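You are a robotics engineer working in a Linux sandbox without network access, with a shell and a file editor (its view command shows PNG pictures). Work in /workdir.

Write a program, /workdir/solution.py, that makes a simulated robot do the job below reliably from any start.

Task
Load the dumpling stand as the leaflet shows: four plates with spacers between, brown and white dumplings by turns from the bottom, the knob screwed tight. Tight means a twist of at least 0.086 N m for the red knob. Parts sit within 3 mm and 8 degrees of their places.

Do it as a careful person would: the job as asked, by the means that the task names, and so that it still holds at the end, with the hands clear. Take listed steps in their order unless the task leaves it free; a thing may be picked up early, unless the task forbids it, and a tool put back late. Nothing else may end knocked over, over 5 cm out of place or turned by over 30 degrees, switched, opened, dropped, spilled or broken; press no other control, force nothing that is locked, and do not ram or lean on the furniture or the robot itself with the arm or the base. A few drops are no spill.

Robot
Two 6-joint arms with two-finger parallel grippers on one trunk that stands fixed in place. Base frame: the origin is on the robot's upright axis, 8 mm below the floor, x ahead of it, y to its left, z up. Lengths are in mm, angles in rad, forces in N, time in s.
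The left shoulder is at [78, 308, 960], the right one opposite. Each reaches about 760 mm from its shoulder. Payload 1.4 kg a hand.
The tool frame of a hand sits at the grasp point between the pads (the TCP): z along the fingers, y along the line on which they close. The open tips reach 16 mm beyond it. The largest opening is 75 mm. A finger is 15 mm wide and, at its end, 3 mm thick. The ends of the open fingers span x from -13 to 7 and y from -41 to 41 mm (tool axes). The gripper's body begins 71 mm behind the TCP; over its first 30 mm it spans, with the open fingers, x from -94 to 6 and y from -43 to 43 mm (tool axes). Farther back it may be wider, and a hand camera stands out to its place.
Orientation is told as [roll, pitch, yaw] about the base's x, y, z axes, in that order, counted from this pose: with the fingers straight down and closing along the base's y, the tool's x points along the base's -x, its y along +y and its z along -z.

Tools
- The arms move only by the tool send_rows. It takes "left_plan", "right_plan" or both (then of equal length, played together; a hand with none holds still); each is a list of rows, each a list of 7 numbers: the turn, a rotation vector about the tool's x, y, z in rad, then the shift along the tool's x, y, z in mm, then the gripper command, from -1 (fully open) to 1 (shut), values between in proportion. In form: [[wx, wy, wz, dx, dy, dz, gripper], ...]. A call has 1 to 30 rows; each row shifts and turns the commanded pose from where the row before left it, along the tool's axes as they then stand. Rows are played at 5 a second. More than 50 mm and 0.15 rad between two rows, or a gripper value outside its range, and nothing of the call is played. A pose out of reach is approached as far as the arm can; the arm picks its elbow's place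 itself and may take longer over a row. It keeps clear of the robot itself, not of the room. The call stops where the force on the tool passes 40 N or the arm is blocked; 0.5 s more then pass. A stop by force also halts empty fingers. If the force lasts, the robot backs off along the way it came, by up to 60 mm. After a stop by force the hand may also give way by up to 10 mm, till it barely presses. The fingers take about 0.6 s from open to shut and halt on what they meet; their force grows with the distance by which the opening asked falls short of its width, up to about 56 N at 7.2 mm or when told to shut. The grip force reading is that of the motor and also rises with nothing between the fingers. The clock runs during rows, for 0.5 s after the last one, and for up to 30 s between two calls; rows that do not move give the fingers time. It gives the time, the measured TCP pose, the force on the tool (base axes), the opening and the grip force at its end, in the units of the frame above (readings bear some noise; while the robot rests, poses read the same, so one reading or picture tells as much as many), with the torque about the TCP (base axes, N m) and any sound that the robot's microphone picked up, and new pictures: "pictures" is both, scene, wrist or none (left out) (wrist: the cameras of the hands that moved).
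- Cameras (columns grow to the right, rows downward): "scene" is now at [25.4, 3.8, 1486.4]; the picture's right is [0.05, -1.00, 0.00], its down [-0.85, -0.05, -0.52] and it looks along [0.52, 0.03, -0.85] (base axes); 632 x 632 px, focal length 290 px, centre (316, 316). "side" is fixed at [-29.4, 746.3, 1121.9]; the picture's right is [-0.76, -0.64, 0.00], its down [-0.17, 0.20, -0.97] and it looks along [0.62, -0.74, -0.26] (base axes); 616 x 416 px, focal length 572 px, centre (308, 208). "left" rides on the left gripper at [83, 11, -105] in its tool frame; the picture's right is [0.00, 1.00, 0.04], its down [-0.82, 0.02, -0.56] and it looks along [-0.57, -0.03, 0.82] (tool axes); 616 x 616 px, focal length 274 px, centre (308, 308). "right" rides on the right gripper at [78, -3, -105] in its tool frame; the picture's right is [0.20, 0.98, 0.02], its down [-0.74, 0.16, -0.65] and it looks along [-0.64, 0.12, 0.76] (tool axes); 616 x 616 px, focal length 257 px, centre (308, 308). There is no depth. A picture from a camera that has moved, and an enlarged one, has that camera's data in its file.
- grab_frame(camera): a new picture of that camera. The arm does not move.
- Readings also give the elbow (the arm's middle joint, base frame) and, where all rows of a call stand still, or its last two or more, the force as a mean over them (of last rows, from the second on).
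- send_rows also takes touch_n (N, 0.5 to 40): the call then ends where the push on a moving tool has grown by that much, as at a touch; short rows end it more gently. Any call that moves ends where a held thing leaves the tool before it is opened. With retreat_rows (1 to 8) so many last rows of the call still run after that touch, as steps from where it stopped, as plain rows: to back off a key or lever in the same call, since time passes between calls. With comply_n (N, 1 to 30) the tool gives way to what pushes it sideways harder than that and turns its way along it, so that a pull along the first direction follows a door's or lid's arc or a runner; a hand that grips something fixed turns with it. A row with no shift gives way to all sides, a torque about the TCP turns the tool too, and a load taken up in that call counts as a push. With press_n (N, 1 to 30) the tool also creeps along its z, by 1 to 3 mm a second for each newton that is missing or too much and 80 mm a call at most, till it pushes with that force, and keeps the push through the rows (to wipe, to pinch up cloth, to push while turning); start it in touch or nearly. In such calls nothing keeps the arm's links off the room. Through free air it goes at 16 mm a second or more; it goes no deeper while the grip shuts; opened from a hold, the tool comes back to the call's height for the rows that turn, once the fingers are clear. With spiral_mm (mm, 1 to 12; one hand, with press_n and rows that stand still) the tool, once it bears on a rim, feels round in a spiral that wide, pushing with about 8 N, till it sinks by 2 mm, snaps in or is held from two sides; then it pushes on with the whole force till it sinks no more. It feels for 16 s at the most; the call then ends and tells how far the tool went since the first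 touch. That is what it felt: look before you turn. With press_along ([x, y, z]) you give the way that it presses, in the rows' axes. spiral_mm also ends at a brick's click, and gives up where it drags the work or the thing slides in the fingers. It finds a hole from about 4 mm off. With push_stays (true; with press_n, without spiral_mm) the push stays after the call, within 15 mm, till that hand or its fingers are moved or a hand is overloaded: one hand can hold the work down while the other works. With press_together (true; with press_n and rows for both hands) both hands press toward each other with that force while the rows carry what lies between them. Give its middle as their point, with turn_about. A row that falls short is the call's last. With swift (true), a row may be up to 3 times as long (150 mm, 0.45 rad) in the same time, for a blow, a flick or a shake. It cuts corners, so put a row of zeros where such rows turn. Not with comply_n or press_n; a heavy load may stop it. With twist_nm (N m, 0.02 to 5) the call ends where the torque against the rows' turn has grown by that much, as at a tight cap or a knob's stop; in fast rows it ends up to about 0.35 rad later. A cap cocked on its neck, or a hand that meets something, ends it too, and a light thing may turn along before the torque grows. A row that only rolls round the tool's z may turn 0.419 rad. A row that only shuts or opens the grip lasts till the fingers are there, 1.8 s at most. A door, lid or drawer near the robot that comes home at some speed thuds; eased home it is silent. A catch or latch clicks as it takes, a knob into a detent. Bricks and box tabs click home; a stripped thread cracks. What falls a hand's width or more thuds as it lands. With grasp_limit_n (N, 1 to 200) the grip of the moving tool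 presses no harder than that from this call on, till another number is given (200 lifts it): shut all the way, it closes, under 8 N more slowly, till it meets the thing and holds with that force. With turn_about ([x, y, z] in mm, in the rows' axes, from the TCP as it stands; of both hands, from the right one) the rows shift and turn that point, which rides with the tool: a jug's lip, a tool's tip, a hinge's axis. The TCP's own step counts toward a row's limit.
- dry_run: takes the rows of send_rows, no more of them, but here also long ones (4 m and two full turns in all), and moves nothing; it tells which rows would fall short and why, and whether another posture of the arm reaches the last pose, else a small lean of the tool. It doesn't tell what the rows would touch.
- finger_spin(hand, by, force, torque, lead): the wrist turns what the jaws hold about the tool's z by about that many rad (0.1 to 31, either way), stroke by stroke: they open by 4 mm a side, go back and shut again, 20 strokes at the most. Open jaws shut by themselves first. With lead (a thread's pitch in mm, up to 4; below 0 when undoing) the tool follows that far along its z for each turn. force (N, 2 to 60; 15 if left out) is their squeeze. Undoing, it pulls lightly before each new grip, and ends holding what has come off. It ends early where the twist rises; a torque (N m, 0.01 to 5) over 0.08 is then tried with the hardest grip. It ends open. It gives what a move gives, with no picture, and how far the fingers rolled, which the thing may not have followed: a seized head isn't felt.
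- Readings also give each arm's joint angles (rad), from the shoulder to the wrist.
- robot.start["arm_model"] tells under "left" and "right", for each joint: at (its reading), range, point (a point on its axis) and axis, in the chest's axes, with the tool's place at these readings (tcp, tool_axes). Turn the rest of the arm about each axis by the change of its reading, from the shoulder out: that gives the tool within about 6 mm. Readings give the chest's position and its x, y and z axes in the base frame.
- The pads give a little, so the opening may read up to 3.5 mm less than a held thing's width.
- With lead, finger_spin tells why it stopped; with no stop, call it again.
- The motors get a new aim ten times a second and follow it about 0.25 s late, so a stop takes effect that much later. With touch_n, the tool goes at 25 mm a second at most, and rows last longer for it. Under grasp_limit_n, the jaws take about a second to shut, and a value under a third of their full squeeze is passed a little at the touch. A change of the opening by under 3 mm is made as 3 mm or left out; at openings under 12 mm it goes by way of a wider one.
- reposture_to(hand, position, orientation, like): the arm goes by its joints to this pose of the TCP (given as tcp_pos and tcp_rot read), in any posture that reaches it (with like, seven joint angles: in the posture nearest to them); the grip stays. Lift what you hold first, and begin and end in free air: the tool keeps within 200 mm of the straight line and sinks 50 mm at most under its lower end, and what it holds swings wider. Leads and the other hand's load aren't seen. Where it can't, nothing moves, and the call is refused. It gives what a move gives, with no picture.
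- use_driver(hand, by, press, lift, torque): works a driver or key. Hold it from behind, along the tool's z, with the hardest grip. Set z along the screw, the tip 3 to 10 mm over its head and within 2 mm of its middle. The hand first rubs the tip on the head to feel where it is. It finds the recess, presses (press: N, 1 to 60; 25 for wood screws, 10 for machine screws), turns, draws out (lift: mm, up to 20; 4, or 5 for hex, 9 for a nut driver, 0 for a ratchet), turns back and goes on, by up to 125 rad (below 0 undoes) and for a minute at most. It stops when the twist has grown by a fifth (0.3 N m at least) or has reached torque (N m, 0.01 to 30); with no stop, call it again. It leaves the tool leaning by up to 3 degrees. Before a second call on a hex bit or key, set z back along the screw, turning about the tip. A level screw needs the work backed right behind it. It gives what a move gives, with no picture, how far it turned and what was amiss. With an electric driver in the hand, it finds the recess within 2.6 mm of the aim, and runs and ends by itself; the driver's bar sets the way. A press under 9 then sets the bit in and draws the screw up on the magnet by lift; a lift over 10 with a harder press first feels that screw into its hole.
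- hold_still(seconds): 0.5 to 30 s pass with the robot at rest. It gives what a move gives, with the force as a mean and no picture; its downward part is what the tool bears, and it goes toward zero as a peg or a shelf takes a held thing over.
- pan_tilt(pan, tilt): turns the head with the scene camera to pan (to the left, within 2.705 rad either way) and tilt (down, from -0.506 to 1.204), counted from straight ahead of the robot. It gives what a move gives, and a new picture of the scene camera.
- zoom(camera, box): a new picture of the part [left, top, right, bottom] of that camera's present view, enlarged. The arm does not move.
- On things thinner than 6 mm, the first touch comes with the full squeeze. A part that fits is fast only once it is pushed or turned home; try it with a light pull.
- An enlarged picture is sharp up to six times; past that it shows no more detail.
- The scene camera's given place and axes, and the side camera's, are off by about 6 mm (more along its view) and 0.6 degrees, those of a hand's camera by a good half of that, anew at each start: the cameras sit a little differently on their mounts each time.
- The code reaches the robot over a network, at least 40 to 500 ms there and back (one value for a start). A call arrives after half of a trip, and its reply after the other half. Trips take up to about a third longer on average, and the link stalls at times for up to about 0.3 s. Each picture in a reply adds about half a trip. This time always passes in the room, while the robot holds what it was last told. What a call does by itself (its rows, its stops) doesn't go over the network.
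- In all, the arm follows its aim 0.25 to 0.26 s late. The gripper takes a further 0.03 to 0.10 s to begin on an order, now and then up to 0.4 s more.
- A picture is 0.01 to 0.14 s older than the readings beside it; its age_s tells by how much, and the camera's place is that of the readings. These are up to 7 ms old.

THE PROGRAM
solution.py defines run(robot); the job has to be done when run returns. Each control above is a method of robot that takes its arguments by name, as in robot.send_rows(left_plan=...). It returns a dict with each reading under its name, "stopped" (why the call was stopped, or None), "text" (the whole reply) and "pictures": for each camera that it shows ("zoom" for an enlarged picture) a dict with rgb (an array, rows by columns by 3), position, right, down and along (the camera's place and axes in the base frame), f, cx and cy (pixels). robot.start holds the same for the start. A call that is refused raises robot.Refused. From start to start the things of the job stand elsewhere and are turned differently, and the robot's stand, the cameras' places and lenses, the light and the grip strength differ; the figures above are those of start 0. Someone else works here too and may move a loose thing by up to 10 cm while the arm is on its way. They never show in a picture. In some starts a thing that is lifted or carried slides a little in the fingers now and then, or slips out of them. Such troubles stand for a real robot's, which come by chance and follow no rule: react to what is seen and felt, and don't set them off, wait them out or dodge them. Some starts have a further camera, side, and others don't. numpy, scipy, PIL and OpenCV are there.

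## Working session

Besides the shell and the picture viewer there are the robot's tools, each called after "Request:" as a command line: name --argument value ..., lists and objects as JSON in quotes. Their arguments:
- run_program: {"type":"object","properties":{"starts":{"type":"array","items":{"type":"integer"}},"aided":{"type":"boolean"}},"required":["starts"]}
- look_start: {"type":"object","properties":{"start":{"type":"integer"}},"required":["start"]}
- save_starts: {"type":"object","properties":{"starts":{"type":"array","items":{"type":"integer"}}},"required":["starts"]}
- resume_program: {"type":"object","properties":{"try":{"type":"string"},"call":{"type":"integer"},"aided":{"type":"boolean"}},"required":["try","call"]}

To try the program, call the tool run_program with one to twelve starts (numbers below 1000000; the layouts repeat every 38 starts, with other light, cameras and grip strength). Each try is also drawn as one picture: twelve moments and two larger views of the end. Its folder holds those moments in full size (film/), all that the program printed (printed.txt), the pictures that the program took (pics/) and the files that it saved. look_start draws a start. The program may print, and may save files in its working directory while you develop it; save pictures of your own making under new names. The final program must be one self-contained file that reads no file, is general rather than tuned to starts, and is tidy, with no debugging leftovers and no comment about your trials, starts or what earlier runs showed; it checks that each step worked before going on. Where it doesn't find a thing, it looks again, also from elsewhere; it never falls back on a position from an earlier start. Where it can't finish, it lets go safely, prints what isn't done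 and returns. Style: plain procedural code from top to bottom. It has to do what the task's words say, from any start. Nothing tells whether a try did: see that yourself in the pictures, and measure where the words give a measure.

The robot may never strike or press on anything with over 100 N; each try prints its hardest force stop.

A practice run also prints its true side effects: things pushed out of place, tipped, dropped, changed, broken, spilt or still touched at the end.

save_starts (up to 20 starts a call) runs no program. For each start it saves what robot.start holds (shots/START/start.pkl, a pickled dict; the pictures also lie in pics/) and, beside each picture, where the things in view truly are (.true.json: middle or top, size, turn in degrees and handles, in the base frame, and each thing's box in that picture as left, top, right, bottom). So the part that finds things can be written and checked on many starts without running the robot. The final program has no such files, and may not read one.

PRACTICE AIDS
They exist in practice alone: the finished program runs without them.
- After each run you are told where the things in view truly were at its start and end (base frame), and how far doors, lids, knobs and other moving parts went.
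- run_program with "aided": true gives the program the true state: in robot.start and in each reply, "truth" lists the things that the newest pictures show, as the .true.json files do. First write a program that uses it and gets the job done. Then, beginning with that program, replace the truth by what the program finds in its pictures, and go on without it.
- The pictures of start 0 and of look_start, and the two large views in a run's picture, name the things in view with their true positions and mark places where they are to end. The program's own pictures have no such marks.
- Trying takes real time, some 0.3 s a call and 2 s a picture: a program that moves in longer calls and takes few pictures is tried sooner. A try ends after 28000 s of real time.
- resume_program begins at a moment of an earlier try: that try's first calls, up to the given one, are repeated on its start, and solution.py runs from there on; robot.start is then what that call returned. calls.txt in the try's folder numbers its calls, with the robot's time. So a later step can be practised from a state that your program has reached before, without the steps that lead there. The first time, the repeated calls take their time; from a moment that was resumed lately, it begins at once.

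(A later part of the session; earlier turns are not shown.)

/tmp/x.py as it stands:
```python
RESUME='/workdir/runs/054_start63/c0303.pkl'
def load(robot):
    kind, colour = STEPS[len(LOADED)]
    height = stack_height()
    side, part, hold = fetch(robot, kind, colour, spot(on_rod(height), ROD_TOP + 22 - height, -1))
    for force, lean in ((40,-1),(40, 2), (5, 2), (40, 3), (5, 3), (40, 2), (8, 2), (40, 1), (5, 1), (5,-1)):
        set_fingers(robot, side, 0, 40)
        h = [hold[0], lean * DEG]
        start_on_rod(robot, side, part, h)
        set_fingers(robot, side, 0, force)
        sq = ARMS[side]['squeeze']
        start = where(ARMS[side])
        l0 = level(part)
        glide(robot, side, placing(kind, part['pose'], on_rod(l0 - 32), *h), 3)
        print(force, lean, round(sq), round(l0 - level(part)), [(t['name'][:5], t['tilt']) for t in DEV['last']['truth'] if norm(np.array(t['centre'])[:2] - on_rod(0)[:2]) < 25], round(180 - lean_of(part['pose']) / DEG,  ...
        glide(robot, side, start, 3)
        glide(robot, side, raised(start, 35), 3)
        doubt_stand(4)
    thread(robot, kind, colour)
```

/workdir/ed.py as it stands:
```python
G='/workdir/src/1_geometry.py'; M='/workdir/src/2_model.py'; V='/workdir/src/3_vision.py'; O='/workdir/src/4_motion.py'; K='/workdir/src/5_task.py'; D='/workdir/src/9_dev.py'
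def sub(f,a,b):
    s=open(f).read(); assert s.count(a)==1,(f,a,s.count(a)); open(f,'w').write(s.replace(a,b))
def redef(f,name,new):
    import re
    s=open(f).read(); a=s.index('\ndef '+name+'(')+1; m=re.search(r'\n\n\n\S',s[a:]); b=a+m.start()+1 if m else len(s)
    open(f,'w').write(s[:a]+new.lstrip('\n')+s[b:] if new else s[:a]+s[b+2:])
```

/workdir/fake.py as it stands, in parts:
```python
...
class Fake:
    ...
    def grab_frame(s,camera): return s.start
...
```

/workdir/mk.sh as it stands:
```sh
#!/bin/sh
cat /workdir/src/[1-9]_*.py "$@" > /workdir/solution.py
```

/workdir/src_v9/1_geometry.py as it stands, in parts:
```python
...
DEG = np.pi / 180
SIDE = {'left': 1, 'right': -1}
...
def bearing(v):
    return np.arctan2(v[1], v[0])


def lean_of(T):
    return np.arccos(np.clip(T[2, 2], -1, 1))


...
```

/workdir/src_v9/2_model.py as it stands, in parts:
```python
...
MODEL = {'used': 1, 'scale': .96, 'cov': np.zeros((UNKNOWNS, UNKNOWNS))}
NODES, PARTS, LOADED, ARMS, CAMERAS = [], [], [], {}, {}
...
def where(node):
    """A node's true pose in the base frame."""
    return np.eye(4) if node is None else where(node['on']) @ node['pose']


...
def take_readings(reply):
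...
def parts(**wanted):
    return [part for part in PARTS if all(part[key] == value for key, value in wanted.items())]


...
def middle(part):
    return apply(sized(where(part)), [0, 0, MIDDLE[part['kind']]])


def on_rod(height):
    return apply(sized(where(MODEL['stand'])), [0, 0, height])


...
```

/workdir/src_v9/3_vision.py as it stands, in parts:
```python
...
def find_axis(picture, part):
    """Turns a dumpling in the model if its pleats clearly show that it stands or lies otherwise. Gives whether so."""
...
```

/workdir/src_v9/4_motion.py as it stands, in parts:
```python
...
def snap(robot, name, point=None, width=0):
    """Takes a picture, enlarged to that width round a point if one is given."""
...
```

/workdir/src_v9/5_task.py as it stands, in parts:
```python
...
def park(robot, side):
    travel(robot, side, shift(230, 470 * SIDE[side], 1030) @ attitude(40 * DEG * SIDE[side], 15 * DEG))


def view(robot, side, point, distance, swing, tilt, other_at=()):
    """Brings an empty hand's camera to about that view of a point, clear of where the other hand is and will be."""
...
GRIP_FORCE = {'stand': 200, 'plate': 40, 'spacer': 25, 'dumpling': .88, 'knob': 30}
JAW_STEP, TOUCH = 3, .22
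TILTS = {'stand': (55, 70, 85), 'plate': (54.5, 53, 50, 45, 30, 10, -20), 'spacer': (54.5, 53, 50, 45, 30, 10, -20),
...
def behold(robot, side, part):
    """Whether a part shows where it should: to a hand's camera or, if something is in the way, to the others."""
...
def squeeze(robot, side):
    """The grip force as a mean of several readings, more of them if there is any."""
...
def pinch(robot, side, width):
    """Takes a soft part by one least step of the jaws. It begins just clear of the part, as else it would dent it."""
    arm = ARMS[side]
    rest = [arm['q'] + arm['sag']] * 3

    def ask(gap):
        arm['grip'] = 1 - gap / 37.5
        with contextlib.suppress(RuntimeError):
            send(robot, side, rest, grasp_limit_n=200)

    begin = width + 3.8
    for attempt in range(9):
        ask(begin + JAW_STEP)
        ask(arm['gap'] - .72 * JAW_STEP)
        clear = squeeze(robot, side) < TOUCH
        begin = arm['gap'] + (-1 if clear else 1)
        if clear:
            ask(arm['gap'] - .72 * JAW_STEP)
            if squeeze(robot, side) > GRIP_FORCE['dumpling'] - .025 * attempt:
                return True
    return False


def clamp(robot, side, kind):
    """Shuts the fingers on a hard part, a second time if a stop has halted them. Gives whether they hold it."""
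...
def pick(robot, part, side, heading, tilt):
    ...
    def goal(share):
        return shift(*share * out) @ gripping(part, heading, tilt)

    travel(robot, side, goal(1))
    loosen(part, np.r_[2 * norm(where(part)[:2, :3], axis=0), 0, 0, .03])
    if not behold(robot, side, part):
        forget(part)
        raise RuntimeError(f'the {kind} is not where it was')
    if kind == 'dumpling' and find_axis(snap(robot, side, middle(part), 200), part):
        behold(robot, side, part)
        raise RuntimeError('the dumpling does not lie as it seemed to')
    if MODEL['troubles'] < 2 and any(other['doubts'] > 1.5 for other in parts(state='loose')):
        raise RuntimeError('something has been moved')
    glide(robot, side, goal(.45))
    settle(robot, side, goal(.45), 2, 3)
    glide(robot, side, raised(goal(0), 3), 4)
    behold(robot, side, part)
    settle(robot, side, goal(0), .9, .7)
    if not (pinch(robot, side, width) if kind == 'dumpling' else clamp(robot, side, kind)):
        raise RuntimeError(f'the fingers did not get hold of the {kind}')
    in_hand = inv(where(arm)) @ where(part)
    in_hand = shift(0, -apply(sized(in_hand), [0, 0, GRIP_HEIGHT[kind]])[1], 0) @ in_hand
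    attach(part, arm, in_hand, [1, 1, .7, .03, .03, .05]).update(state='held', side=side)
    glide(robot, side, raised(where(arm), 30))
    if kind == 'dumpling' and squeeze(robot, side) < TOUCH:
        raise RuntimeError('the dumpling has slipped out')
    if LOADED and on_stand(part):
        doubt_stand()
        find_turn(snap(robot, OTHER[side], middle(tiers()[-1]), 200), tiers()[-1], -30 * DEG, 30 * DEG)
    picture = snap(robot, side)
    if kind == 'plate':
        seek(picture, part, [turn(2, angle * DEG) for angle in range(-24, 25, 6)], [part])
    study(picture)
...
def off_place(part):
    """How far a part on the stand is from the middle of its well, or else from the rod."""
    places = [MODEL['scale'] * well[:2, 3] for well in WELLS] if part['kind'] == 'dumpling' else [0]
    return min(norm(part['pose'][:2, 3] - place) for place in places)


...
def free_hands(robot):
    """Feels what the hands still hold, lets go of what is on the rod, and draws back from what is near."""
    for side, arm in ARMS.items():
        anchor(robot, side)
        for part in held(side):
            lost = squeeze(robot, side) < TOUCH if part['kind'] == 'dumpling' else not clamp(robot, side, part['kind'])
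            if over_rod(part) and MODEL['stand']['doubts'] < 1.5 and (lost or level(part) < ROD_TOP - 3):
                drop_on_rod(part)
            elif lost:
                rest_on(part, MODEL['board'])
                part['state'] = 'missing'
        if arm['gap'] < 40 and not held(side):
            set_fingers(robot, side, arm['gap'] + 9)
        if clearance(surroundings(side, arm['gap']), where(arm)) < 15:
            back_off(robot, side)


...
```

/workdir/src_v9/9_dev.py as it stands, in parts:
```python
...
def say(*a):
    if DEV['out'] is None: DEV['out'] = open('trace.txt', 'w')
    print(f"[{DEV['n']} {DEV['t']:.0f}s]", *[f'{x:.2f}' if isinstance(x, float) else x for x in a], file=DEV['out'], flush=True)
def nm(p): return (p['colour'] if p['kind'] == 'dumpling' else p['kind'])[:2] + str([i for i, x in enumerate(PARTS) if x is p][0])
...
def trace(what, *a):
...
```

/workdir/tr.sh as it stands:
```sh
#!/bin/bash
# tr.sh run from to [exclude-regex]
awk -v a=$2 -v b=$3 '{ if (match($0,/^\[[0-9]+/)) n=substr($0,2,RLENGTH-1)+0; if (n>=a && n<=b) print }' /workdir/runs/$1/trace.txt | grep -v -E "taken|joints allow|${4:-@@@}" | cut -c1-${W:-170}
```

```bash
cd /workdir; cat > /tmp/e.py <<'EOF'
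from ed import *
redef(K,'squeeze','''def squeezes(robot, side, count):
    """Readings of the grip force, one after the other."""
    yield ARMS[side]['squeeze']
    for _ in range(count - 1):
        yield take_readings(robot.hold_still(seconds=.5))[side + '_gripper_force']


def touching(robot, side):
    """Whether the fingers bear on anything: even the lightest touch makes the grip force read unsteadily."""
    odds = 0
    for reading in squeezes(robot, side, 20):
        odds += (reading / IDLE_NOISE) ** 2 / 2 - (reading / TOUCH_NOISE) ** 2 / 2 - np.log(TOUCH_NOISE / IDLE_NOISE)
        if abs(odds) > 5:
            break
    trace('note', 'touch', ARMS[side]['gap'] - 34.5 * MODEL['scale'], odds)
    return odds > 0
''')
sub(K,"""        clear = squeeze(robot, side) < TOUCH
        begin = arm['gap'] + (-1 if clear else 1)
        if clear:
            ask(arm['gap'] - .72 * JAW_STEP)
            if squeeze(robot, side) > GRIP_FORCE['dumpling'] - .025 * attempt:
                return True
""","""        if touching(robot, side):
            begin += .5 + .1 * attempt + .4 * (begin > width + 3)
            continue
        ask(arm['gap'] - .72 * JAW_STEP)
        lack = GRIP_FORCE['dumpling'] - .025 * attempt - np.mean(list(squeezes(robot, side, 8)))
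        trace('note', 'squeeze', arm['gap'] - 34.5 * MODEL['scale'], [GRIP_FORCE['dumpling'] - .025 * attempt - lack])
        if lack < 0:
            return True
        begin -= min(.2 + lack / SOFTNESS, 1.3)
""")
sub(K,"JAW_STEP, TOUCH = 3, .22","JAW_STEP, SOFTNESS, IDLE_NOISE, TOUCH_NOISE = 3, .45, .085, .3")
sub(K,"if kind == 'dumpling' and squeeze(robot, side) < TOUCH:","if kind == 'dumpling' and not touching(robot, side):")
sub(K,"lost = squeeze(robot, side) < TOUCH if part['kind'] == 'dumpling' else not clamp(robot, side, part['kind'])","lost = not (touching(robot, side) if part['kind'] == 'dumpling' else clamp(robot, side, part['kind']))")
EOF
PYTHONPATH=. python3 /tmp/e.py; grep -n "TOUCH\b" src/*.py; cat src/3_vision.py | sed -n 95,381p
```

```text
def match(picture, part):
    """Fits a part's outline. Gives the shares of it on edges and in view, how far it had to move, and the fit."""
    camera, kind, scale = picture['camera'], part['kind'], MODEL['scale']
    T = inv(where(camera)) @ where(part)
    size = picture['rgb'].shape[1::-1]
    pixel = norm(apply(T, [0, 0, HEIGHT[kind] / 2])) / picture['f']
    squash = np.eye(3)
    if kind == 'dumpling' and part['state'] == 'held':
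        squash -= (1 - part['on']['gap'] / 2 / RADIUS[kind] / scale) * np.outer(*[part['pose'][1, :3]] * 2)
    eye = inv(squash) @ inv(T)[:3, 3] / scale
    points, tangents = np.array(outline(kind, eye, np.clip(2 * pixel, 1, 3))) @ squash
    ahead = apply(sized(T), points)
    pixels = project(picture, ahead)
    seen = (pixels > 6).all(1) & (pixels < np.subtract(size, 6)).all(1) & (ahead[:, 2] > 30)
    if seen.sum() > 12:
        seen[seen] = ~hidden(where(camera)[:3, 3], apply(where(camera), ahead[seen]), blockers(picture, part), 1)
    if seen.sum() <= 12 or seen.mean() < .12 or RADIUS[kind] < 5 * pixel or kind == 'plate' and eye[2] < -5:
        return 0, 0, 0, None
    points, tangents = points[seen], tangents[seen]

    # The variables: the part's pose against the camera, the common scale, and a swelling of this outline alone.
    G = np.vstack([sensitivity(part) - adjoint(inv(T)) @ sensitivity(camera), np.eye(1, UNKNOWNS),
                   np.zeros(UNKNOWNS)])
    noise = np.hypot(ROUGHNESS[kind], .3 * pixel)
    own = np.r_[[.6 * noise] * 3, [.5 * noise / max(RADIUS[kind], HEIGHT[kind])] * 3, 1e-4,
                .003 + .7 * noise / RADIUS[kind]]
    prior = G @ MODEL['cov'] @ G.T + np.diag(own ** 2)
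    swell = points - [0, 0, MIDDLE[kind]]
    flow = np.dstack([np.tile(axis, (len(points), 1)) for axis in np.eye(3)]
                     + [np.cross(axis, scale * points) for axis in np.eye(3)] + [points, swell])

    def predict(step):
        moved = T @ motion(step)
        shape = (scale + step[6]) * points + step[7] * swell
        pixels, across = normals(picture, moved, shape, tangents)
        v, dv = apply(moved, shape)[..., None], moved[:3, :3] @ flow
        slope = picture['f'] * (dv[:, :2] - v[:, :2] * dv[:, 2:] / v[:, 2:]) / v[:, 2:]
        return pixels, across, slope, np.einsum('nc,nck->nk', across, slope)

    step = np.zeros(8)
    pixels, across, slope, A = predict(step)
    spread = np.sqrt(((A @ prior) * A).sum(1).mean())
    root, best, width = np.linalg.cholesky(prior), np.zeros(8), 1.7
    while width * spread > 1.5:
        draws = best + width * np.vstack([np.zeros(8), RNG.normal(size=(500, 8))])
        few = slice(None, None, len(points) // 120 + 1)
        moved = pixels[few, None] + (slope[few] @ root @ (draws - best).T).transpose(0, 2, 1)
        score = edge_score(picture, moved, across[few], 3 if width * spread > 6 else 1.5)
        best = draws[(score - .003 * (draws ** 2).sum(1)).argmax()]
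        step, width = root @ best, width / 3
        pixels, across, slope, A = predict(step)
    sigma = noise / pixel
    for reach in np.array([4, 3, 2.5, 2, 1.5]) + 1.5 * sigma:
        offsets, strength = nearest_edges(picture, pixels, across, reach)
        offsets = np.clip(offsets, -2 * reach, 2 * reach)
        target, miss = offsets + A @ step, offsets
        for _ in range(3):
            weight = (strength > 4) / (1 + (3 * miss / reach) ** 2) ** 2 / sigma ** 2
            weight *= min(.5, np.sqrt(3 / len(points)))
            information = A.T @ (A * weight[:, None])
            step = np.linalg.solve(inv(prior) + information, A.T @ (weight * target))
            miss = target - A @ step
        pixels, across, slope, A = predict(step)
    quality = np.mean((abs(miss) < .5 + 1.2 * sigma) & (strength > 6))
    surprise = step @ np.linalg.solve(prior, step)
    trace('fit', picture, part, pixels, quality, surprise, seen.mean(), spread, step)
    return quality * (surprise < 30), seen.mean(), surprise, (G, prior, information, step)


def fit(picture, part, least=.55):
    """Refines the model by a part's outline, and weighs up how far the picture bears the part out."""
    quality, share, _, result = match(picture, part)
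    part['doubts'] = np.clip(part['doubts'] + 4 * share * (.5 - quality), 0, 3)
    if quality >= least:
        absorb(*result)
        part['seen'] = True
    return quality >= least


def confirmed(part):
    return part['seen'] and part['doubts'] < .5


def seek(picture, node, moves, group):
    """Makes that one of the moves of a node with which a group of parts fits the picture best."""
    start, scores = node['pose'], []
    for move in moves:
        node['pose'] = start @ move
        quality, share, surprise = np.array([match(picture, part)[:3] for part in group]).T
        weights = share * [RADIUS[part['kind']] for part in group]
        scores.append(quality * np.exp(-surprise / 60) @ weights / (weights.sum() + 5))
    node['pose'] = start @ moves[np.argmax(scores)]
    trace('seek', node, scores)


def prepare(name, picture):
    arms = [(inv(where(arm['on']) @ arm['frames'][joint]), body) for side, arm in ARMS.items()
            for joint, body in arm_solids(side, arm['gap'])[:3 if side == name else None]]
    return dict(picture, camera=CAMERAS[name], arms=arms,
                smooth=cv2.GaussianBlur(picture['rgb'].astype(np.float32), (0, 0), .8))


def orient(picture):
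    """Finds roughly how a camera on an arm that is not yet calibrated is turned."""
    camera = picture['camera']
    rays, across = [], []
    for part in known_parts():
        T = sized(inv(where(camera)) @ where(part))
        points, tangents = outline(part['kind'], inv(T)[:3, 3], 8)
        rays.append(apply(T, points)[::2])
        across.append(normals(picture, T, points, tangents)[1][::2])
    rays, across = np.vstack(rays), np.vstack(across)
    free = ~hidden(where(camera)[:3, 3], apply(where(camera), rays), picture['arms'], 3)
    best = np.zeros(3)
    for blur, step, n in ((3, .014, 11), (1.5, .005, 3)):
        turns = best + step * np.array(list(itertools.product(range(-n, n + 1), repeat=3)))
        scores = [edge_score(picture, project(picture, (rays[free] @ Rotation.from_rotvec(some).as_matrix())
                                              .transpose(1, 0, 2)), across[free], blur)
                  for some in np.array_split(turns, 20)]
        best = turns[np.concatenate(scores).argmax()]
    G = sensitivity(camera)[3:]
    absorb(G, G @ MODEL['cov'] @ G.T, np.eye(3) / .015 ** 2, best)


def study(picture):
    """Fits all known parts in a picture, the large and near ones first."""
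    G = sensitivity(picture['camera'])[3:]
    if np.trace(G @ MODEL['cov'] @ G.T) > .045 ** 2:
        orient(picture)
    eye = where(picture['camera'])[:3, 3]
    for part in sorted(known_parts(), key=lambda p: norm(where(p)[:3, 3] - eye) / RADIUS[p['kind']]):
        fit(picture, part)
    trace('look', picture)


def find_fingertips(pictures):
    """Measures where a hand's camera sits against the open fingertips that show in all its pictures."""
    camera = pictures[0]['camera']
    edges = np.vstack([FINGERTIP, np.multiply(FINGERTIP, (1, -1, 1))])
    points = np.vstack([np.linspace(a, b, 8) for a, b in edges])
    across = normals(pictures[0], inv(camera['pose']), points, np.repeat(edges[:, 1] - edges[:, 0], 8, 0))[1]
    rays, best = apply(inv(camera['pose']), points), np.zeros(3)
    for blur, step, n in ((1.5, .8, 12), (.7, .15, 8)):
        moves = best + step * np.array(list(itertools.product(range(-n, n + 1), repeat=3)))
        scores = np.mean([edge_score(picture, project(picture, rays[:, None] + moves), across, blur)
                          for picture in pictures], axis=0)
        best = moves[scores.argmax()]
    trace('note', 'fingertips', best, scores.max())
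    if scores.max() > .4:
        G = -adjoint(shift(*-rays.mean(0)))[:3] @ np.eye(UNKNOWNS)[camera['at']]
        prior, information = G @ MODEL['cov'] @ G.T, np.diag(1 / np.square([.2, .3, .8]))
        absorb(G, prior, information, np.linalg.solve(inv(prior) + information, information @ best))


def colour_mask(picture, colour):
    r, g, b = np.moveaxis(picture['smooth'] + 5, 2, 0)
    light = np.percentile(g, 90)
    return {'red': (r > 2 * g) & (r > 1.8 * b),
            'black': (np.maximum(r, g) < .45 * light) & (r < 1.35 * g) & (g < 1.3 * r),
            'brown': (r > 1.15 * g) & (r < 2.2 * g) & (g < .7 * light),
            'white': (g > .6 * light) & (b > .6 * r) & (g < 1.2 * r),
            'green': (g > 1.2 * r) & (g > 1.4 * b)}[colour].astype(np.float32)


def on_board(picture, pixels, height):
    """Where the rays through the pixels pass that height over the board, in the board's frame."""
    T = inv(where(MODEL['board'])) @ where(picture['camera'])
    rays = np.c_[(pixels - [picture['cx'], picture['cy']]) / picture['f'], np.ones(len(pixels))] @ T[:3, :3].T
    return T[:3, 3] + rays * (height - T[2, 3]) / rays[:, 2:]


def resting_poses(kind):
    """The ways in which a full-size part can lie, with its middle over the origin, as far as its outline tells."""
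    if kind == 'plate':
        return [turn(2, a * DEG) for a in range(0, 120, 8)]
    if kind in ('stand', 'dumpling'):
        return [shift(0, 0, TRAY_FLOOR * (kind == 'dumpling'))]
    height, tip, ways = {'knob': (14.8, 80, range(0, 360, 20)), 'spacer': (9, 90, range(-80, 81, 20))}[kind]
    return [np.eye(4)] + [shift(0, 0, height) @ turn(2, a * DEG) @ turn(1, tip * DEG) @ shift(0, 0, -MIDDLE[kind])
                          for a in ways]


def pleat_score(picture, pose):
    """How well the ripples of light on a dumpling run toward its tip, if it has that pose."""
    T = sized(inv(where(picture['camera'])) @ pose)
    heights, a = np.linspace(6, 29, 10)[:, None], np.arange(0, 360, 3) * DEG
    radii = np.interp(heights, *np.array(BUN)[1:-1, 1::-1].T)
    points = np.dstack([radii * np.cos(a), radii * np.sin(a), heights + 0 * a])
    facing = (points - [0, 0, 12]) @ inv(T)[:3, 3] > 5.5 * norm(inv(T)[:3, 3])
    light = np.where(facing, np.log(sample(picture['smooth'], project(picture, apply(T, points))).sum(2) + 20), np.nan)
    ripples = np.nan_to_num(np.tanh(25 * (2 * light - np.roll(light, 3, 1) - np.roll(light, -3, 1))))
    return (ripples[3:] * ripples[:-3]).sum() / 100


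def find_axis(picture, part):
    """Turns a dumpling in the model if its pleats clearly show that it stands or lies otherwise. Gives whether so."""
    poses = [shift(*middle(part)) @ turn(2, a * DEG) @ turn(1, tip * DEG)
             @ shift(0, 0, -MIDDLE['dumpling'] * MODEL['scale'])
             for tip, a in [(0, 0), *itertools.product((30, 60, 90, 110, 130), range(0, 360, 12))]]
    scores = [pleat_score(picture, T) for T in poses]
    trace('axis', part, pleat_score(picture, where(part)), max(scores), poses[np.argmax(scores)])
    otherwise = max(scores) > pleat_score(picture, where(part)) + .3
    if otherwise:
        attach(part, part['on'], inv(where(part['on'])) @ poses[np.argmax(scores)], [3, 3, 3, .15, .15, .05])
    return otherwise


def pose_scores(picture, spots, T, points, tangents, blur):
    view = inv(where(picture['camera'])) @ where(MODEL['board'])
    across = normals(picture, view @ shift(*spots.mean(0)) @ T, points, tangents)[1]
    rays = apply(view @ T, points)[:, None]
    return np.concatenate([edge_score(picture, project(picture, rays + some @ view[:3, :3].T), across, blur)
                           for some in np.array_split(spots, len(spots) // 4000 + 1)])


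def candidates(picture, kind, colour, floor, farthest):
    """Places in a picture where such a part may lie on a floor: (score, pose on the board, picture)."""
    eye = (inv(where(MODEL['board'])) @ where(picture['camera']))[:3, 3]
    rows, columns = np.mgrid[:picture['rgb'].shape[0]:2, :picture['rgb'].shape[1]:2]
    spots = on_board(picture, np.c_[columns.ravel(), rows.ravel()] + .5, floor + MIDDLE[kind]) - [0, 0, MIDDLE[kind]]
    width = min(RADIUS[kind], 20) * picture['f'] / np.median(norm(spots - eye, axis=1))
    if colour == 'steel':
        sizes, rim = [.94, .98, 1.02, 1.06], rings([(RADIUS[kind], MIDDLE[kind])])
        likely = np.max([pose_scores(picture, spots, sized(np.eye(4)), size * rim, np.cross([0, 0, .02], rim), 1.5)
                         for size in sizes], axis=0) - .22
    else:
        sizes, mask = [1], colour_mask(picture, colour)
        inner, outer = (cv2.GaussianBlur(mask, (0, 0), k * width)[::2, ::2].ravel() for k in (.5, 2))
        edges = pose_scores(picture, spots, sized(np.eye(4)), *outline(kind, eye - np.median(spots, axis=0), 3), 3)
        likely = (inner > .6) * (edges + (inner - outer) / 2) - .15
    peaks = (likely > 0) & (likely == cv2.dilate(likely.reshape(rows.shape), np.ones((int(width) | 1,) * 2)).ravel())
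    within = norm(spots[:, :2] - on_rod(0)[:2], axis=1) < 62 if floor else spots[:, 0] < farthest
    found = []
    for peak in spots[peaks & within & (spots[:, 0] > 170) & (abs(spots[:, 1]) < 750)]:
        near = spots[norm(spots - peak, axis=1) < MIDDLE[kind]]
        tries = []
        for rest, size in itertools.product(resting_poses(kind), sizes):
            points, tangents = outline(kind, apply(inv(rest), eye - peak), 2 + RADIUS[kind] / 10)
            scores = pose_scores(picture, near, sized(rest), size * points, tangents, 1.5)
            tries.append((scores.max() - .03 * lean_of(rest), shift(*near[scores.argmax()]) @ rest, picture))
            if len(tries) >= len(sizes) and max(t[0] for t in tries) < .12:
                break
        found.append(max(tries, key=lambda t: t[0]))
    return found


def find_missing(pictures):
    """Looks for the missing parts on the board, and for small ones also on the top plate."""
    for kind, colour in dict.fromkeys((part['kind'], part['colour']) for part in parts(state='missing')):
        floors = [0] + [plate['pose'][2, 3] + 4 for plate in tiers()[-1:] if kind != 'plate']
        farthest = max(part['home'][0] + 115 if 'home' in part else 830
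                       for part in parts(kind=kind, state='missing') + [MODEL['stand']])
        found = [entry for picture in pictures for floor in floors
                 for entry in candidates(picture, kind, colour, floor, farthest)]
        for score, pose, picture in sorted(found, key=lambda entry: -entry[0]):
            wanted = parts(kind=kind, colour=colour, state='missing')
            if not wanted or score < (.35 if colour == 'white' else .2):
                break
            part = wanted[0]
            rest = [3, 3, 3, .08, .08, .15] if kind == 'dumpling' or 'home' in part else [3, 3, .2, .003, .003, .15]
            attach(part, MODEL['board'], pose, np.abs(adjoint(inv(pose) * [1, 1, 1, 0])) @ rest)
            taken = [(middle(other), 1.4 * min(RADIUS[kind], RADIUS[other['kind']], 20)) for other in known_parts()]
            taken += [(middle(other), 55) for other in parts(kind='plate', state='loose')]
            taken += [(point, 11) for point in MODEL['vacant'] if picture['camera'] is CAMERAS['scene']]
            apart = all(norm(middle(part) - point) > radius for point, radius in taken)
            if apart and kind == 'dumpling' and 'home' in part:
                find_axis(picture, part)
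            if apart and fit(picture, part, {'steel': .55, 'white': .75}.get(colour, .65)):
                part.update(state='loose', doubts=0)
                part.setdefault('home', np.r_[middle(part)[:2], TRAY_FLOOR * (kind == 'dumpling')])
            trace('candidate', part, score, apart)


def find_tray(pictures):
    """Points on the rim of the tray, whose green lining lies round the dumplings."""
    green = []
    for picture in pictures:
        mask = cv2.morphologyEx(colour_mask(picture, 'green'), cv2.MORPH_OPEN, np.ones((5, 5)))
        green.append(on_board(picture, np.argwhere(mask)[::5, ::-1], 8)[:, :2])
    green = np.vstack(green)
    dumplings = [middle(part)[:2] for part in parts(kind='dumpling', state='loose')]
    green = green[norm(green - np.median(dumplings, axis=0), axis=1) < 260] if dumplings else []
    if len(green) > 500:
        centre, size, angle = cv2.minAreaRect(green.astype(np.float32))
        corners = cv2.boxPoints((centre, np.add(size, 8), angle))
        rim = np.vstack([np.linspace(a, b, 50) for a, b in zip(corners, np.roll(corners, 1, 0))])
        MODEL['tray'] = np.c_[rim, np.full(len(rim), TRAY_RIM)]
```

```bash
cd /workdir; W=200 ./tr.sh 060_start80 62 90 "drive|settle|FOUND|cand" | head -50; echo; grep -h " axis " runs/060_*/trace.txt | awk '{ if ($6>$5 || $5<0.75) print }' | cut -c1-100 | head -60
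```

```text
[62 125s] look right inspect<thread s=0.945 7 
[62 125s] NOTE placed True [ 0.07 -0.14] 0.12 0.12
[62 125s] STEP 1 dumpling brown []
[64 127s] PLAN 29.87 br9 [ 438. -329.  766.] right [-14.  45.] [473. -23. 769.] 0.00
[66 133s] look right behold<pick s=0.945 11 
[67 133s] axis br9 0.54 0.87 0 0 [ 438. -329.  766.]
[68 133s] look right behold<pick s=0.945 11 
[68 133s] NOTE TROUBLE the dumpling does not lie as it seemed to 
[68 133s] STEP 1 dumpling brown []
[77 145s] look scene survey<recover s=0.945 16 
[77 145s] look scene survey<recover s=0.945 5 
[77 145s] look scene survey<recover s=0.945 18 
[77 145s] look scene survey<recover s=0.945 2 
[77 145s] look scene survey<recover s=0.945 12 
[81 159s] PLAN 29.64 br9 [ 438. -329.  766.] right [-4. 40.] [474. -23. 767.] 0.00
[83 164s] look right behold<pick s=0.945 13 
[84 164s] axis br9 0.41 0.74 0 0 [ 438. -329.  766.]
[85 164s] look right behold<pick s=0.945 13 
[85 164s] NOTE TROUBLE the dumpling does not lie as it seemed to 
[85 164s] STEP 1 dumpling brown []

[70 144s] axis br5 1.08 1.24 0 0 [ 381. -564.  767.]
[194 311s] axis br7 0.77 0.81 0 0 [ 454. -188.  785.]
[256 388s] axis br8 0.82 0.83 0 0 [ 466. -256.  785.]
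[337 509s] axis wh16 0.97 1.01 0 0 [ 418. -422.  769.]
[468 675s] axis wh12 1.51 1.52 0 0 [ 453. -189.  831.]
[635 918s] axis br6 0.60 0.59 0 0 [ 303. -535.  768.]
[707 1018s] axis br9 0.75 0.79 0 0 [ 251. -519.  768.]
[776 1107s] axis br10 0.66 0.72 0 0 [ 248. -470.  769.]
[823 1164s] axis br10 0.77 0.81 0 0 [ 465. -256.  876.]
[914 1288s] axis wh11 1.33 1.35 0 0 [ 361. -339.  770.]
[964 1347s] axis wh11 1.40 1.41 0 0 [ 452. -190.  921.]
[982 1384s] axis wh13 1.24 1.26 0 0 [ 292. -319.  770.]
[1047 1462s] axis wh14 0.81 0.84 0 0 [ 266. -392.  770.]
[98 181s] axis br9 0.59 0.73 0 0 [ 427. -374.  757.]
[227 362s] axis br5 0.58 0.58 0 0 [ 411. -412.  758.]
[234 386s] axis br5 0.99 1.19 0 0 [ 412. -412.  757.]
[370 577s] axis wh13 0.66 0.66 0 0 [ 418. -307.  757.]
[450 689s] axis wh15 0.81 0.84 0 0 [ 426. -253.  757.]
[513 766s] axis wh11 1.02 1.05 0 0 [ 497. -310.  757.]
[565 828s] axis wh11 1.52 1.53 0 0 [ 454. -151.  819.]
[638 937s] axis br6 0.74 0.68 0 0 [ 501. -387.  757.]
[706 1039s] axis br8 0.68 0.64 0 0 [ 347. -457.  757.]
[760 1111s] axis br10 0.63 0.64 0 0 [ 365. -374.  757.]
[886 1277s] axis wh14 0.87 0.90 0 0 [ 501. -232.  757.]
[947 1354s] axis wh14 1.30 1.33 0 0 [424. -89. 908.]
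[67 133s] axis br9 0.54 0.87 0 0 [ 438. -329.  766.]
[84 164s] axis br9 0.41 0.74 0 0 [ 438. -329.  766.]
[155 258s] axis br7 0.83 0.86 0 0 [473. -23. 783.]
[177 301s] axis br5 0.98 1.07 0 0 [ 480. -396.  765.]
[240 377s] axis br5 0.72 0.72 0 0 [474. -21. 783.]
[245 384s] axis br6 0.59 0.69 0 0 [ 490. -342.  766.]
[300 445s] axis br6 0.54 0.51 0 0 [507. -78. 783.]
[375 558s] axis wh12 0.34 0.47 130 -156 [ 435. -245.  767.]
[447 655s] axis wh14 0.81 0.83 0 0 [ 442. -191.  768.]
[530 754s] axis wh15 0.69 0.72 0 0 [ 372. -180.  768.]
[667 927s] axis br9 0.49 0.52 30 12 [ 438. -329.  767.]
[719 986s] axis br9 0.80 0.94 0 0 [475. -18. 871.]
[738 1023s] axis br10 0.50 0.61 0 0 [ 373. -326.  767.]
[791 1084s] axis br10 0.72 0.69 0 0 [472. -23. 871.]
[969 1304s] axis wh16 1.34 1.41 0 0 [472. -24. 914.]
[993 1346s] axis wh13 1.38 1.41 0 0 [ 499. -189.  768.]
[1038 1402s] axis wh11 0.93 0.94 0 0 [ 355. -250.  768.]
[1090 1461s] axis wh11 0.97 0.98 0 0 [507. -79. 915.]
[69 144s] axis br8 1.22 1.31 0 0 [ 488. -243.  764.]
[125 214s] axis br8 1.28 1.32 0 0 [507. 142. 781.]
[221 352s] axis br6 0.54 0.58 0 0 [ 556. -175.  765.]
[281 422s] axis br6 1.17 1.21 0 0 [547.  94. 782.]
[424 649s] axis wh13 0.83 0.86 0 0 [ 483. -103.  766.]
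[500 751s] axis wh15 0.89 0.92 0 0 [461. -44. 766.]
[542 801s] axis wh15 1.49 1.50 0 0 [549.  94. 825.]
[614 915s] axis br5 1.45 1.46 0 0 [ 558. -255.  765.]
[679 996s] axis br5 1.16 1.20 0 0 [506. 140. 867.]
[750 1104s] axis br10 1.40 1.43 0 0 [508. 144. 867.]
[755 1112s] axis br7 1.10 1.15 0 0 [ 608. -235.  765.]
[834 1205s] axis br7 1.09 1.15 0 0 [549.  94. 867.]
[906 1310s] axis wh12 0.94 0.99 0 0 [583. -16. 766.]
[1108 1580s] axis wh14 1.19 1.21 0 0 [537. -43. 765.]
[1166 1652s] axis wh14 1.45 1.46 0 0 [547.  93. 910.]
[72 157s] axis br9 0.56 0.67 0 0 [ 397. -486.  762.]
[146 274s] axis br10 0.69 0.57 0 0 [ 411. -407.  762.]
```

```bash
cd /workdir; cat > /tmp/e.py <<'EOF'
from ed import *
sub(K,"""    if kind == 'dumpling' and find_axis(snap(robot, side, middle(part), 200), part):
        behold(robot, side, part)
        raise RuntimeError('the dumpling does not lie as it seemed to')
""","""    lean = lean_of(where(part))
    if kind == 'dumpling' and find_axis(snap(robot, side, middle(part), 200), part):
        if not behold(robot, side, part) or max(lean, lean_of(where(part))) > 25 * DEG:
            raise RuntimeError('the dumpling does not lie as it seemed to')
""")
EOF
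PYTHONPATH=. python3 /tmp/e.py; grep "NOTE final" runs/060_start90/trace.txt | cut -c1-80; cat fin3.py; python3 fin3.py 060; grep -E "TRUTH.*dumpling" runs/060_start90/trace.txt | awk '{print $4,$5,$6,$7}' | sed 's/(.*//' | sort | uniq -c
```

```text
[1508 2124s] NOTE final pl1 True 0.00 0.43 0.16
[1508 2124s] NOTE final br5 False 0.00 0.56 0.40
[1508 2124s] NOTE final br9 True 0.00 0.87 0.61
[1508 2124s] NOTE final br6 True 0.00 0.61 0.32
[1508 2124s] NOTE final sp19 False 0.00 0.88 0.20
[1508 2124s] NOTE final pl2 True 0.00 0.58 0.19
[1508 2124s] NOTE final wh14 False 0.00 3.78 0.42
[1508 2124s] NOTE final wh12 True 0.00 0.81 0.58
[1508 2124s] NOTE final wh11 True 0.00 0.75 0.43
[1508 2124s] NOTE final sp18 False 0.00 0.38 0.52
[1508 2124s] NOTE final pl3 True 0.00 0.53 0.18
[1508 2124s] NOTE final br8 False 0.00 0.76 0.52
[1508 2124s] NOTE final br10 True 0.00 1.01 0.64
[1508 2124s] NOTE final br7 True 0.00 0.43 0.43
[1508 2124s] NOTE final sp20 False 0.00 0.44 0.50
[1508 2124s] NOTE final pl0 True 0.00 0.58 0.28
[1508 2124s] NOTE final wh13 True 0.00 1.27 0.48
[1508 2124s] NOTE final wh15 True 0.00 0.62 0.71
[1508 2124s] NOTE final wh16 True 0.41 0.59 1.09
[1508 2124s] NOTE final kn17 True 0.00 0.60 1.04
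import pickle,glob,sys,numpy as np,re
A=[]
for pre in sys.argv[1:]:
  for d in sorted(glob.glob(f'runs/{pre}*')):
    log=pickle.load(open(d+'/log.pkl','rb'))
    m=[int(l[1:].split()[0]) for l in open(d+'/trace.txt') if 'STEP 19 ' in l]
    if not m: continue
    S={}; z0=None
    for n,k,r in log[m[0]-3:]:
        T=r.get('truth') or []
        for p in [t for t in T if 'plate' in t['name']]:
            s=max(p['size'][:2])/138; c=np.array(p['centre'])
            for t in T:
                v=np.array(t['centre'])-c
                if 'dumpling' in t['name'] and 0<v[2]<20 and np.hypot(*v[:2])<70 and p['tilt']<2:
                    b=np.degrees(np.arctan2(v[1],v[0])); a=(b-p['yaw']-30+60)%120-60
                    z0=z0 or c[2]
                    S.setdefault((round((c[2]-z0)/46/s),round((b-p['yaw']-30)/120)%3),set()).add((np.hypot(*v[:2])-40*s,np.radians(a)*40*s,t['tilt'],v[2]))
    E=[(k,np.mean(list(v),0),len(v)) for k,v in sorted(S.items())]
    A+=[e[1] for e in E]
    print(d[5:],len(E),*['%s(%.1f %.1f T%.1f z%.1f n%d)'%(k,*e,n) for k,e,n in E if np.hypot(*e[:2])>2])
A=np.array(A); print(len(A),A.mean(0).round(2),A.std(0).round(2),np.sort(np.hypot(*A[:,:2].T))[-10:].round(1))
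060_start101 7
060_start78 8
060_start80 6
060_start81 7
060_start82 8
060_start85 8
060_start86 7
060_start87 8
060_start90 6
060_start91 6
060_start93 6
060_start99 6
83 [-0.16  0.    0.06  9.12] [0.45 0.45 0.1  0.26] [1.  1.  1.  1.  1.1 1.1 1.3 1.3 1.4 1.5]
    100 brown dumpling 
     55 white dumpling 
```

```bash
cd /workdir; cat src/2_model.py; sed -n 1,94p src/3_vision.py
```

```text
# ---------------------------------------------------------------- the model of arms, cameras and parts

UNKNOWNS = 215
MODEL = {'used': 1, 'scale': .96, 'cov': np.zeros((UNKNOWNS, UNKNOWNS))}
NODES, PARTS, LOADED, ARMS, CAMERAS = [], [], [], {}, {}

# An arm's unknowns: joint offsets, sag under gravity, gear play, and a rest that changes with the posture.
ARM_MEAN = np.r_[np.zeros(6), .0008, .0005, .007, .007, GEAR_PLAY, 0, np.zeros(6)]
ARM_REST = np.array([.002, .001, .001, .002, .003, .003])
ARM_SIGMA = np.r_[.012, .012, .006, .01, .05, .05, .001, .001, .004, .004, .0015, .003, ARM_REST]


def new_node(size=6, **fields):
    node = dict(fields, at=slice(MODEL['used'], MODEL['used'] + size))
    MODEL['used'] += size
    NODES.append(node)
    return node


def loosen(node, sigma):
    MODEL['cov'][node['at'], node['at']] += np.diag(np.square(sigma))


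def attach(node, parent, pose, sigma):
    """Puts a node on a parent, with an uncertainty of its own."""
    node.update(on=parent, pose=pose)
    MODEL['cov'][node['at']] = 0
    MODEL['cov'][:, node['at']] = 0
    loosen(node, sigma)
    return node


def error_basis(arm, q):
    torques = gravity_torques(chain(q))
    one = np.eye(6)
    return np.c_[one, np.diag(torques)[:, 1:5], one[0] * arm['play'], one[4] * np.tanh(torques[4] / .05), one]


def where(node):
    """A node's true pose in the base frame."""
    return np.eye(4) if node is None else where(node['on']) @ node['pose']


def sensitivity(node):
    """How a node moves, in its own axes, with each unknown."""
    if node is None:
        return np.zeros((6, UNKNOWNS))
    J = adjoint(inv(node['pose'])) @ sensitivity(node['on'])
    J[:, node['at']] = jacobian(node['frames']) @ node['basis'] if 'errors' in node else np.eye(6)
    return J


def pose_arm(arm):
    arm['frames'] = chain(arm['q'] + arm['basis'] @ arm['errors'])
    arm['pose'] = arm['frames'][6]


def absorb(G, prior, information, step):
    """Takes in a fit: G maps the unknowns to its variables, which moved by step from their prior."""
    gain = MODEL['cov'] @ G.T
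    change = gain @ np.linalg.solve(prior, step)
    cov = MODEL['cov'] - gain @ np.linalg.solve(np.eye(len(G)) + information @ prior, information) @ gain.T
    MODEL['cov'] = (cov + cov.T) / 2
    MODEL['scale'] += change[0]
    for node in NODES:
        if 'errors' in node:
            node['errors'] += change[node['at']]
            pose_arm(node)
        else:
            node['pose'] = node['pose'] @ motion(change[node['at']])


def read_tool(reply, side):
    T = shift(*reply[side + '_tcp_pos'])
    T[:3, :3] = Rotation.from_euler('xyz', reply[side + '_tcp_rot']).as_matrix()
    return T @ DOWN


def read_camera(picture):
    T = shift(*picture['position'])
    T[:3, :3] = Rotation.from_matrix(np.c_[picture['right'], picture['down'], picture['along']]).as_matrix()
    return T


def read_joints(reply, side):
    """The joint angles, sharpened by the finer reading of the tool's place."""
    j, s = reply[side + '_joint angles'], SIDE[side]
    q = np.array([-s * j[0], j[1], j[3], j[4], s * (j[5] - np.pi / 2), -s * j[6]])
    frames = chain(q)
    weight = np.repeat([.01, 1], 3)
    J = weight[:, None] * jacobian(frames)
    miss = weight * vector(inv(arm_base(side) @ frames[6]) @ read_tool(reply, side))
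    return q + np.linalg.solve(np.eye(6) + J.T @ J, J.T @ miss)


def take_readings(reply):
    for side, arm in ARMS.items():
        q = read_joints(reply, side)
        play = np.clip(arm['play'] - (q[0] - arm['q'][0]) / GEAR_PLAY, -1, 1)
        keep = np.exp(-norm(q - arm['q']) / .8 - np.eye(6)[0] * abs(play - arm['play']) / 15)
        rest = slice(arm['at'].stop - 6, arm['at'].stop)
        MODEL['cov'][rest] *= keep[:, None]
        MODEL['cov'][:, rest] *= keep
        MODEL['cov'][rest, rest] += np.diag((1 - keep ** 2) * ARM_REST ** 2)
        arm['errors'][-6:] *= keep
        arm.update(q=q, play=play, posture=list(reply[side + '_joint angles']), gap=reply[side + '_finger_gap'],
                   squeeze=reply[side + '_gripper_force'])
        arm['basis'] = error_basis(arm, q)
        pose_arm(arm)
    return reply


def build_model(reply):
    MODEL['cov'][0, 0] = .04 ** 2
    MODEL['board'] = attach(new_node(), None, shift(0, 0, 746), [0, 0, 15, 0, 0, 0])
    for side in SIDE:
        base = attach(new_node(), None, arm_base(side), [6, 6, 6, .012, .015, 0])
        q = read_joints(reply, side)
        arm = new_node(len(ARM_MEAN), side=side, errors=ARM_MEAN.copy(), q=q, play=0, grip=-1,
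                       aim=read_tool(reply, side), sag=np.zeros(6), friction=FRICTION)
        ARMS[side] = attach(arm, base, np.eye(4), ARM_SIGMA)
        mount = inv(read_tool(reply, side)) @ read_camera(reply['pictures'][side])
        CAMERAS[side] = attach(new_node(), arm, mount, np.repeat([2.5, .004], 3))
    CAMERAS['scene'] = attach(new_node(), None, read_camera(reply['pictures']['scene']), np.zeros(6))
    for kind, colour, count in (('plate', 'steel', 4), ('stand', 'steel', 1), ('dumpling', 'brown', 6),
                                ('dumpling', 'white', 6), ('knob', 'red', 1), ('spacer', 'black', 3)):
        for _ in range(count):
            PARTS.append(new_node(kind=kind, colour=colour, state='missing', on=None, pose=np.eye(4),
                                  doubts=0, redone=0))
    MODEL.update(stand=parts(kind='stand')[0], views=reply['pictures'], tray=np.zeros((0, 3)), vacant=[], troubles=0)
    take_readings(reply)


def parts(**wanted):
    return [part for part in PARTS if all(part[key] == value for key, value in wanted.items())]


def known_parts():
    return [part for part in PARTS if part['state'] != 'missing']


def sized(T):
    """A part's pose, made to take points of the full-size shape."""
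    return T @ np.diag([MODEL['scale']] * 3 + [1])


def middle(part):
    return apply(sized(where(part)), [0, 0, MIDDLE[part['kind']]])


def on_rod(height):
    return apply(sized(where(MODEL['stand'])), [0, 0, height])


def tiers():
    return [part for part in LOADED if part['kind'] == 'plate']


def load_of(plate):
    return [part for part in LOADED if part['on'] is plate]


def threaded(kind):
    """The parts that were let go on the rod and are not yet known to sit well."""
    return [part for part in parts(kind=kind, state='loose') if part['on'] is MODEL['stand']]


def held(side):
    return parts(state='held', side=side)


def carries_stand(side):
    return any(part is MODEL['stand'] for part in held(side))


def arm_solids(side, gap):
    """The bodies of an arm, each with the number of the frame that carries it."""
    fingers = [solid([(x, sign * (gap / 2 + y), z) for x, z, thick in FINGER for y in (0, thick)])
               for sign in (1, -1)]
    camera = solid(apply(CAMERAS[side]['pose'], list(itertools.product((-12, 12), (-12, 12), (-26, -1)))))
    return [(6, body) for body in fingers + HAND + [camera]] + [(3, WRIST), (2, FOREARM)]


# ---------------------------------------------------------------- seeing

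def outline(kind, eye, step):
    """Points and tangents of the edges that a full-size part shows to an eye given in its frame."""
    points, tangents = [], []
    for centre, profile in PROFILES[kind]:
        e = eye - centre
        away, facing = norm(e[:2]), bearing(e)
        slopes = np.diff(np.array(profile)[:, :2], axis=0)
        for i, (r, z, mark) in enumerate(profile[:-1]):
            if mark and (mark < 3 or e[2] > .3 * away):
                a = np.linspace(0, 2 * np.pi, int(np.clip(2 * np.pi * r / step, 16, 120)), endpoint=False)
                below, above = (dz * (away * np.cos(a) - r) > dr * (e[2] - z) for dr, dz in slopes[i - 1:i + 1])
                shows = (below ^ above, below | above, below & above)[mark - 1]
                if mark == 3 and slopes[i - 1, 1] < 0:
                    t = slopes[i - 1, 1] / (z - e[2])
                    shows &= abs((1 - t) * r * np.exp(1j * a) + t * away) < profile[i - 1][0] - 1
                a = facing + a[shows]
                points.append(centre + np.c_[r * np.cos(a), r * np.sin(a), z + 0 * a])
                tangents.append(np.c_[-np.sin(a), np.cos(a), 0 * a])
            dr, dz = slopes[i]
            if dz > .5 and abs(r + dr * (e[2] - z) / dz) < away:
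                n = max(1, int(np.hypot(dr, dz) / step))
                t = (np.arange(n) + .5) / n
                for a in facing + np.array([1, -1]) * np.arccos((r + dr * (e[2] - z) / dz) / away):
                    points.append(centre + np.c_[(r + t * dr) * np.cos(a), (r + t * dr) * np.sin(a), z + t * dz])
                    tangents.append(np.tile([dr * np.cos(a), dr * np.sin(a), dz], (n, 1)) / np.hypot(dr, dz))
    points, tangents = np.vstack(points), np.vstack(tangents)
    own = {'plate': SOLIDS['plate'][1:2], 'knob': SOLIDS['knob'], 'stand': SOLIDS['stand'][1:]}.get(kind, [])
    free = ~hidden(eye, points, [(np.eye(4), body) for body in own], -1)
    return points[free], tangents[free]


def hidden(eye, points, bodies, margin):
    """Which of the points are hidden from the eye by the bodies, each given with its inverse pose."""
    result = np.zeros(len(points), bool)
    for back, body in bodies:
        start = apply(back, eye)
        rays = apply(back, points) - start
        nearest = np.clip(rays @ (body['centre'] - start) / (rays ** 2).sum(1), 0, 1)
        near = norm(start + nearest[:, None] * rays - body['centre'], axis=1) < body['reach'] + margin
        if near.any():
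            rate = rays[near] @ body['planes'][:, :3].T + 1e-9
            t = (margin - body['planes'] @ np.r_[start, 1]) / rate
            result[near] |= np.where(rate < 0, t, 0).max(1) < np.where(rate > 0, t, 1).min(1)
    return result


def project(picture, points):
    return [picture['cx'], picture['cy']] + picture['f'] * points[..., :2] / np.maximum(points[..., 2:], 1)


def sample(image, pixels):
    return cv2.remap(image, np.clip(pixels - .5, -9, 2000).astype(np.float32), None, cv2.INTER_LINEAR)


def normals(picture, T, points, tangents):
    pixels = project(picture, apply(T, points))
    along = project(picture, apply(T, points + .01 * tangents)) - pixels
    return pixels, along[:, ::-1] * [-1, 1] / (norm(along, axis=1, keepdims=True) + 1e-12)


def edge_score(picture, pixels, across, blur):
    """How well each column of pixels lies on edges that run the right way."""
    if blur not in picture:
        gx, gy = (cv2.Sobel(picture['smooth'], cv2.CV_32F, i, 1 - i) / 8 for i in (1, 0))
        xx, xy, yy = (gx * gx).sum(2), (gx * gy).sum(2), (gy * gy).sum(2)
        picture[blur] = cv2.GaussianBlur(np.dstack([xx - yy, 2 * xy]) / (xx + yy + 40)[..., None], (0, 0), blur)
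    way = np.c_[across[:, 0] ** 2 - across[:, 1] ** 2, 2 * across.prod(1)]
    return np.einsum('nkc,nc->k', sample(picture[blur], pixels), way) / len(way)


def nearest_edges(picture, pixels, across, reach):
    """The distance across the outline to the picture's edge at each pixel, and that edge's strength."""
    k = np.arange(-np.ceil(reach) - 1, np.ceil(reach) + 1.01, .5)
    line = pixels[:, None] + k[:, None] * across[:, None]
    along = (across[:, ::-1] * [1, -1])[:, None]
    colours = sum(sample(picture['smooth'], line + side * along) for side in (-1.5, 0, 1.5)) / 3
    g = norm(colours[:, 2:] - colours[:, :-2], axis=2)
    k = k[2:-2]
    peaks = (g[:, 1:-1] >= g[:, :-2]) & (g[:, 1:-1] > g[:, 2:])
    j = (peaks * np.sqrt(g[:, 1:-1]) * np.exp(-.5 * (k / reach) ** 2)).argmax(1)
    before, peak, after = (g[np.arange(len(j)), j + i] for i in range(3))
    return k[j] + .25 * (before - after) / np.minimum(before - 2 * peak + after, -1e-6), peak * peaks.any(1)


def blockers(picture, part):
    bodies = [(inv(sized(where(other))), body) for other in known_parts() if other is not part
              for body in SOLIDS[other['kind']]]
    return bodies + picture['arms']
```

```bash
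cd /workdir; tail -2 runs/060_start90/calls.txt; ls runs/060_start90/c1[45]*; cat > /tmp/x_round.py <<'EOF'
RESUME='/workdir/runs/060_start90/CFILE'
def load(robot):
    seen={}
    for side in SIDE:
        for swing,tilt,d in ((70,60,260),(50,70,260),(90,50,260),(0,60,250)):
            try: view(robot, side, on_rod(90), d, swing, tilt)
            except RuntimeError as e: say(e); continue
            r=robot.grab_frame(camera=side)
            for t in r['truth']: seen[(t['name'],tuple(np.round(np.array(t['centre'])/3)))]=t
        park(robot, side)
    T=list(seen.values())
    for p in sorted([t for t in T if 'plate' in t['name']],key=lambda t:t['centre'][2]):
        s=max(p['size'][:2])/138; c=np.array(p['centre']); o=[]
        for t in T:
            v=np.array(t['centre'])-c
            if 'dumpling' in t['name'] and 0<v[2]<20 and np.hypot(*v[:2])<70:
                b=np.degrees(np.arctan2(v[1],v[0])); a=(b-p['yaw']-30+60)%120-60
                o.append('%s@%d(%.1f %.1f)'%(t['name'][:2],b,np.hypot(*v[:2])-40*s,np.radians(a)*40*s))
        print(c,p['yaw'],*o)
    print([(nm(p),round(bearing(middle(p)-on_rod(0))/DEG),round(off_place(p),1)) for p in parts(kind='dumpling')])
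EOF
f=$(ls runs/060_start90/c1[45]* | tail -1); sed "s/CFILE/$(basename $f)/" /tmp/x_round.py > /tmp/x.py; ./mk.sh /tmp/x.py; echo $f
```

```text
1511 2132.4 s send_rows
1512 2137.2 s send_rows
runs/060_start90/c1406.pkl
runs/060_start90/c1419.pkl
runs/060_start90/c1432.pkl
runs/060_start90/c1462.pkl
runs/060_start90/c1489.pkl
runs/060_start90/c1504.pkl
runs/060_start90/c1504.pkl
```

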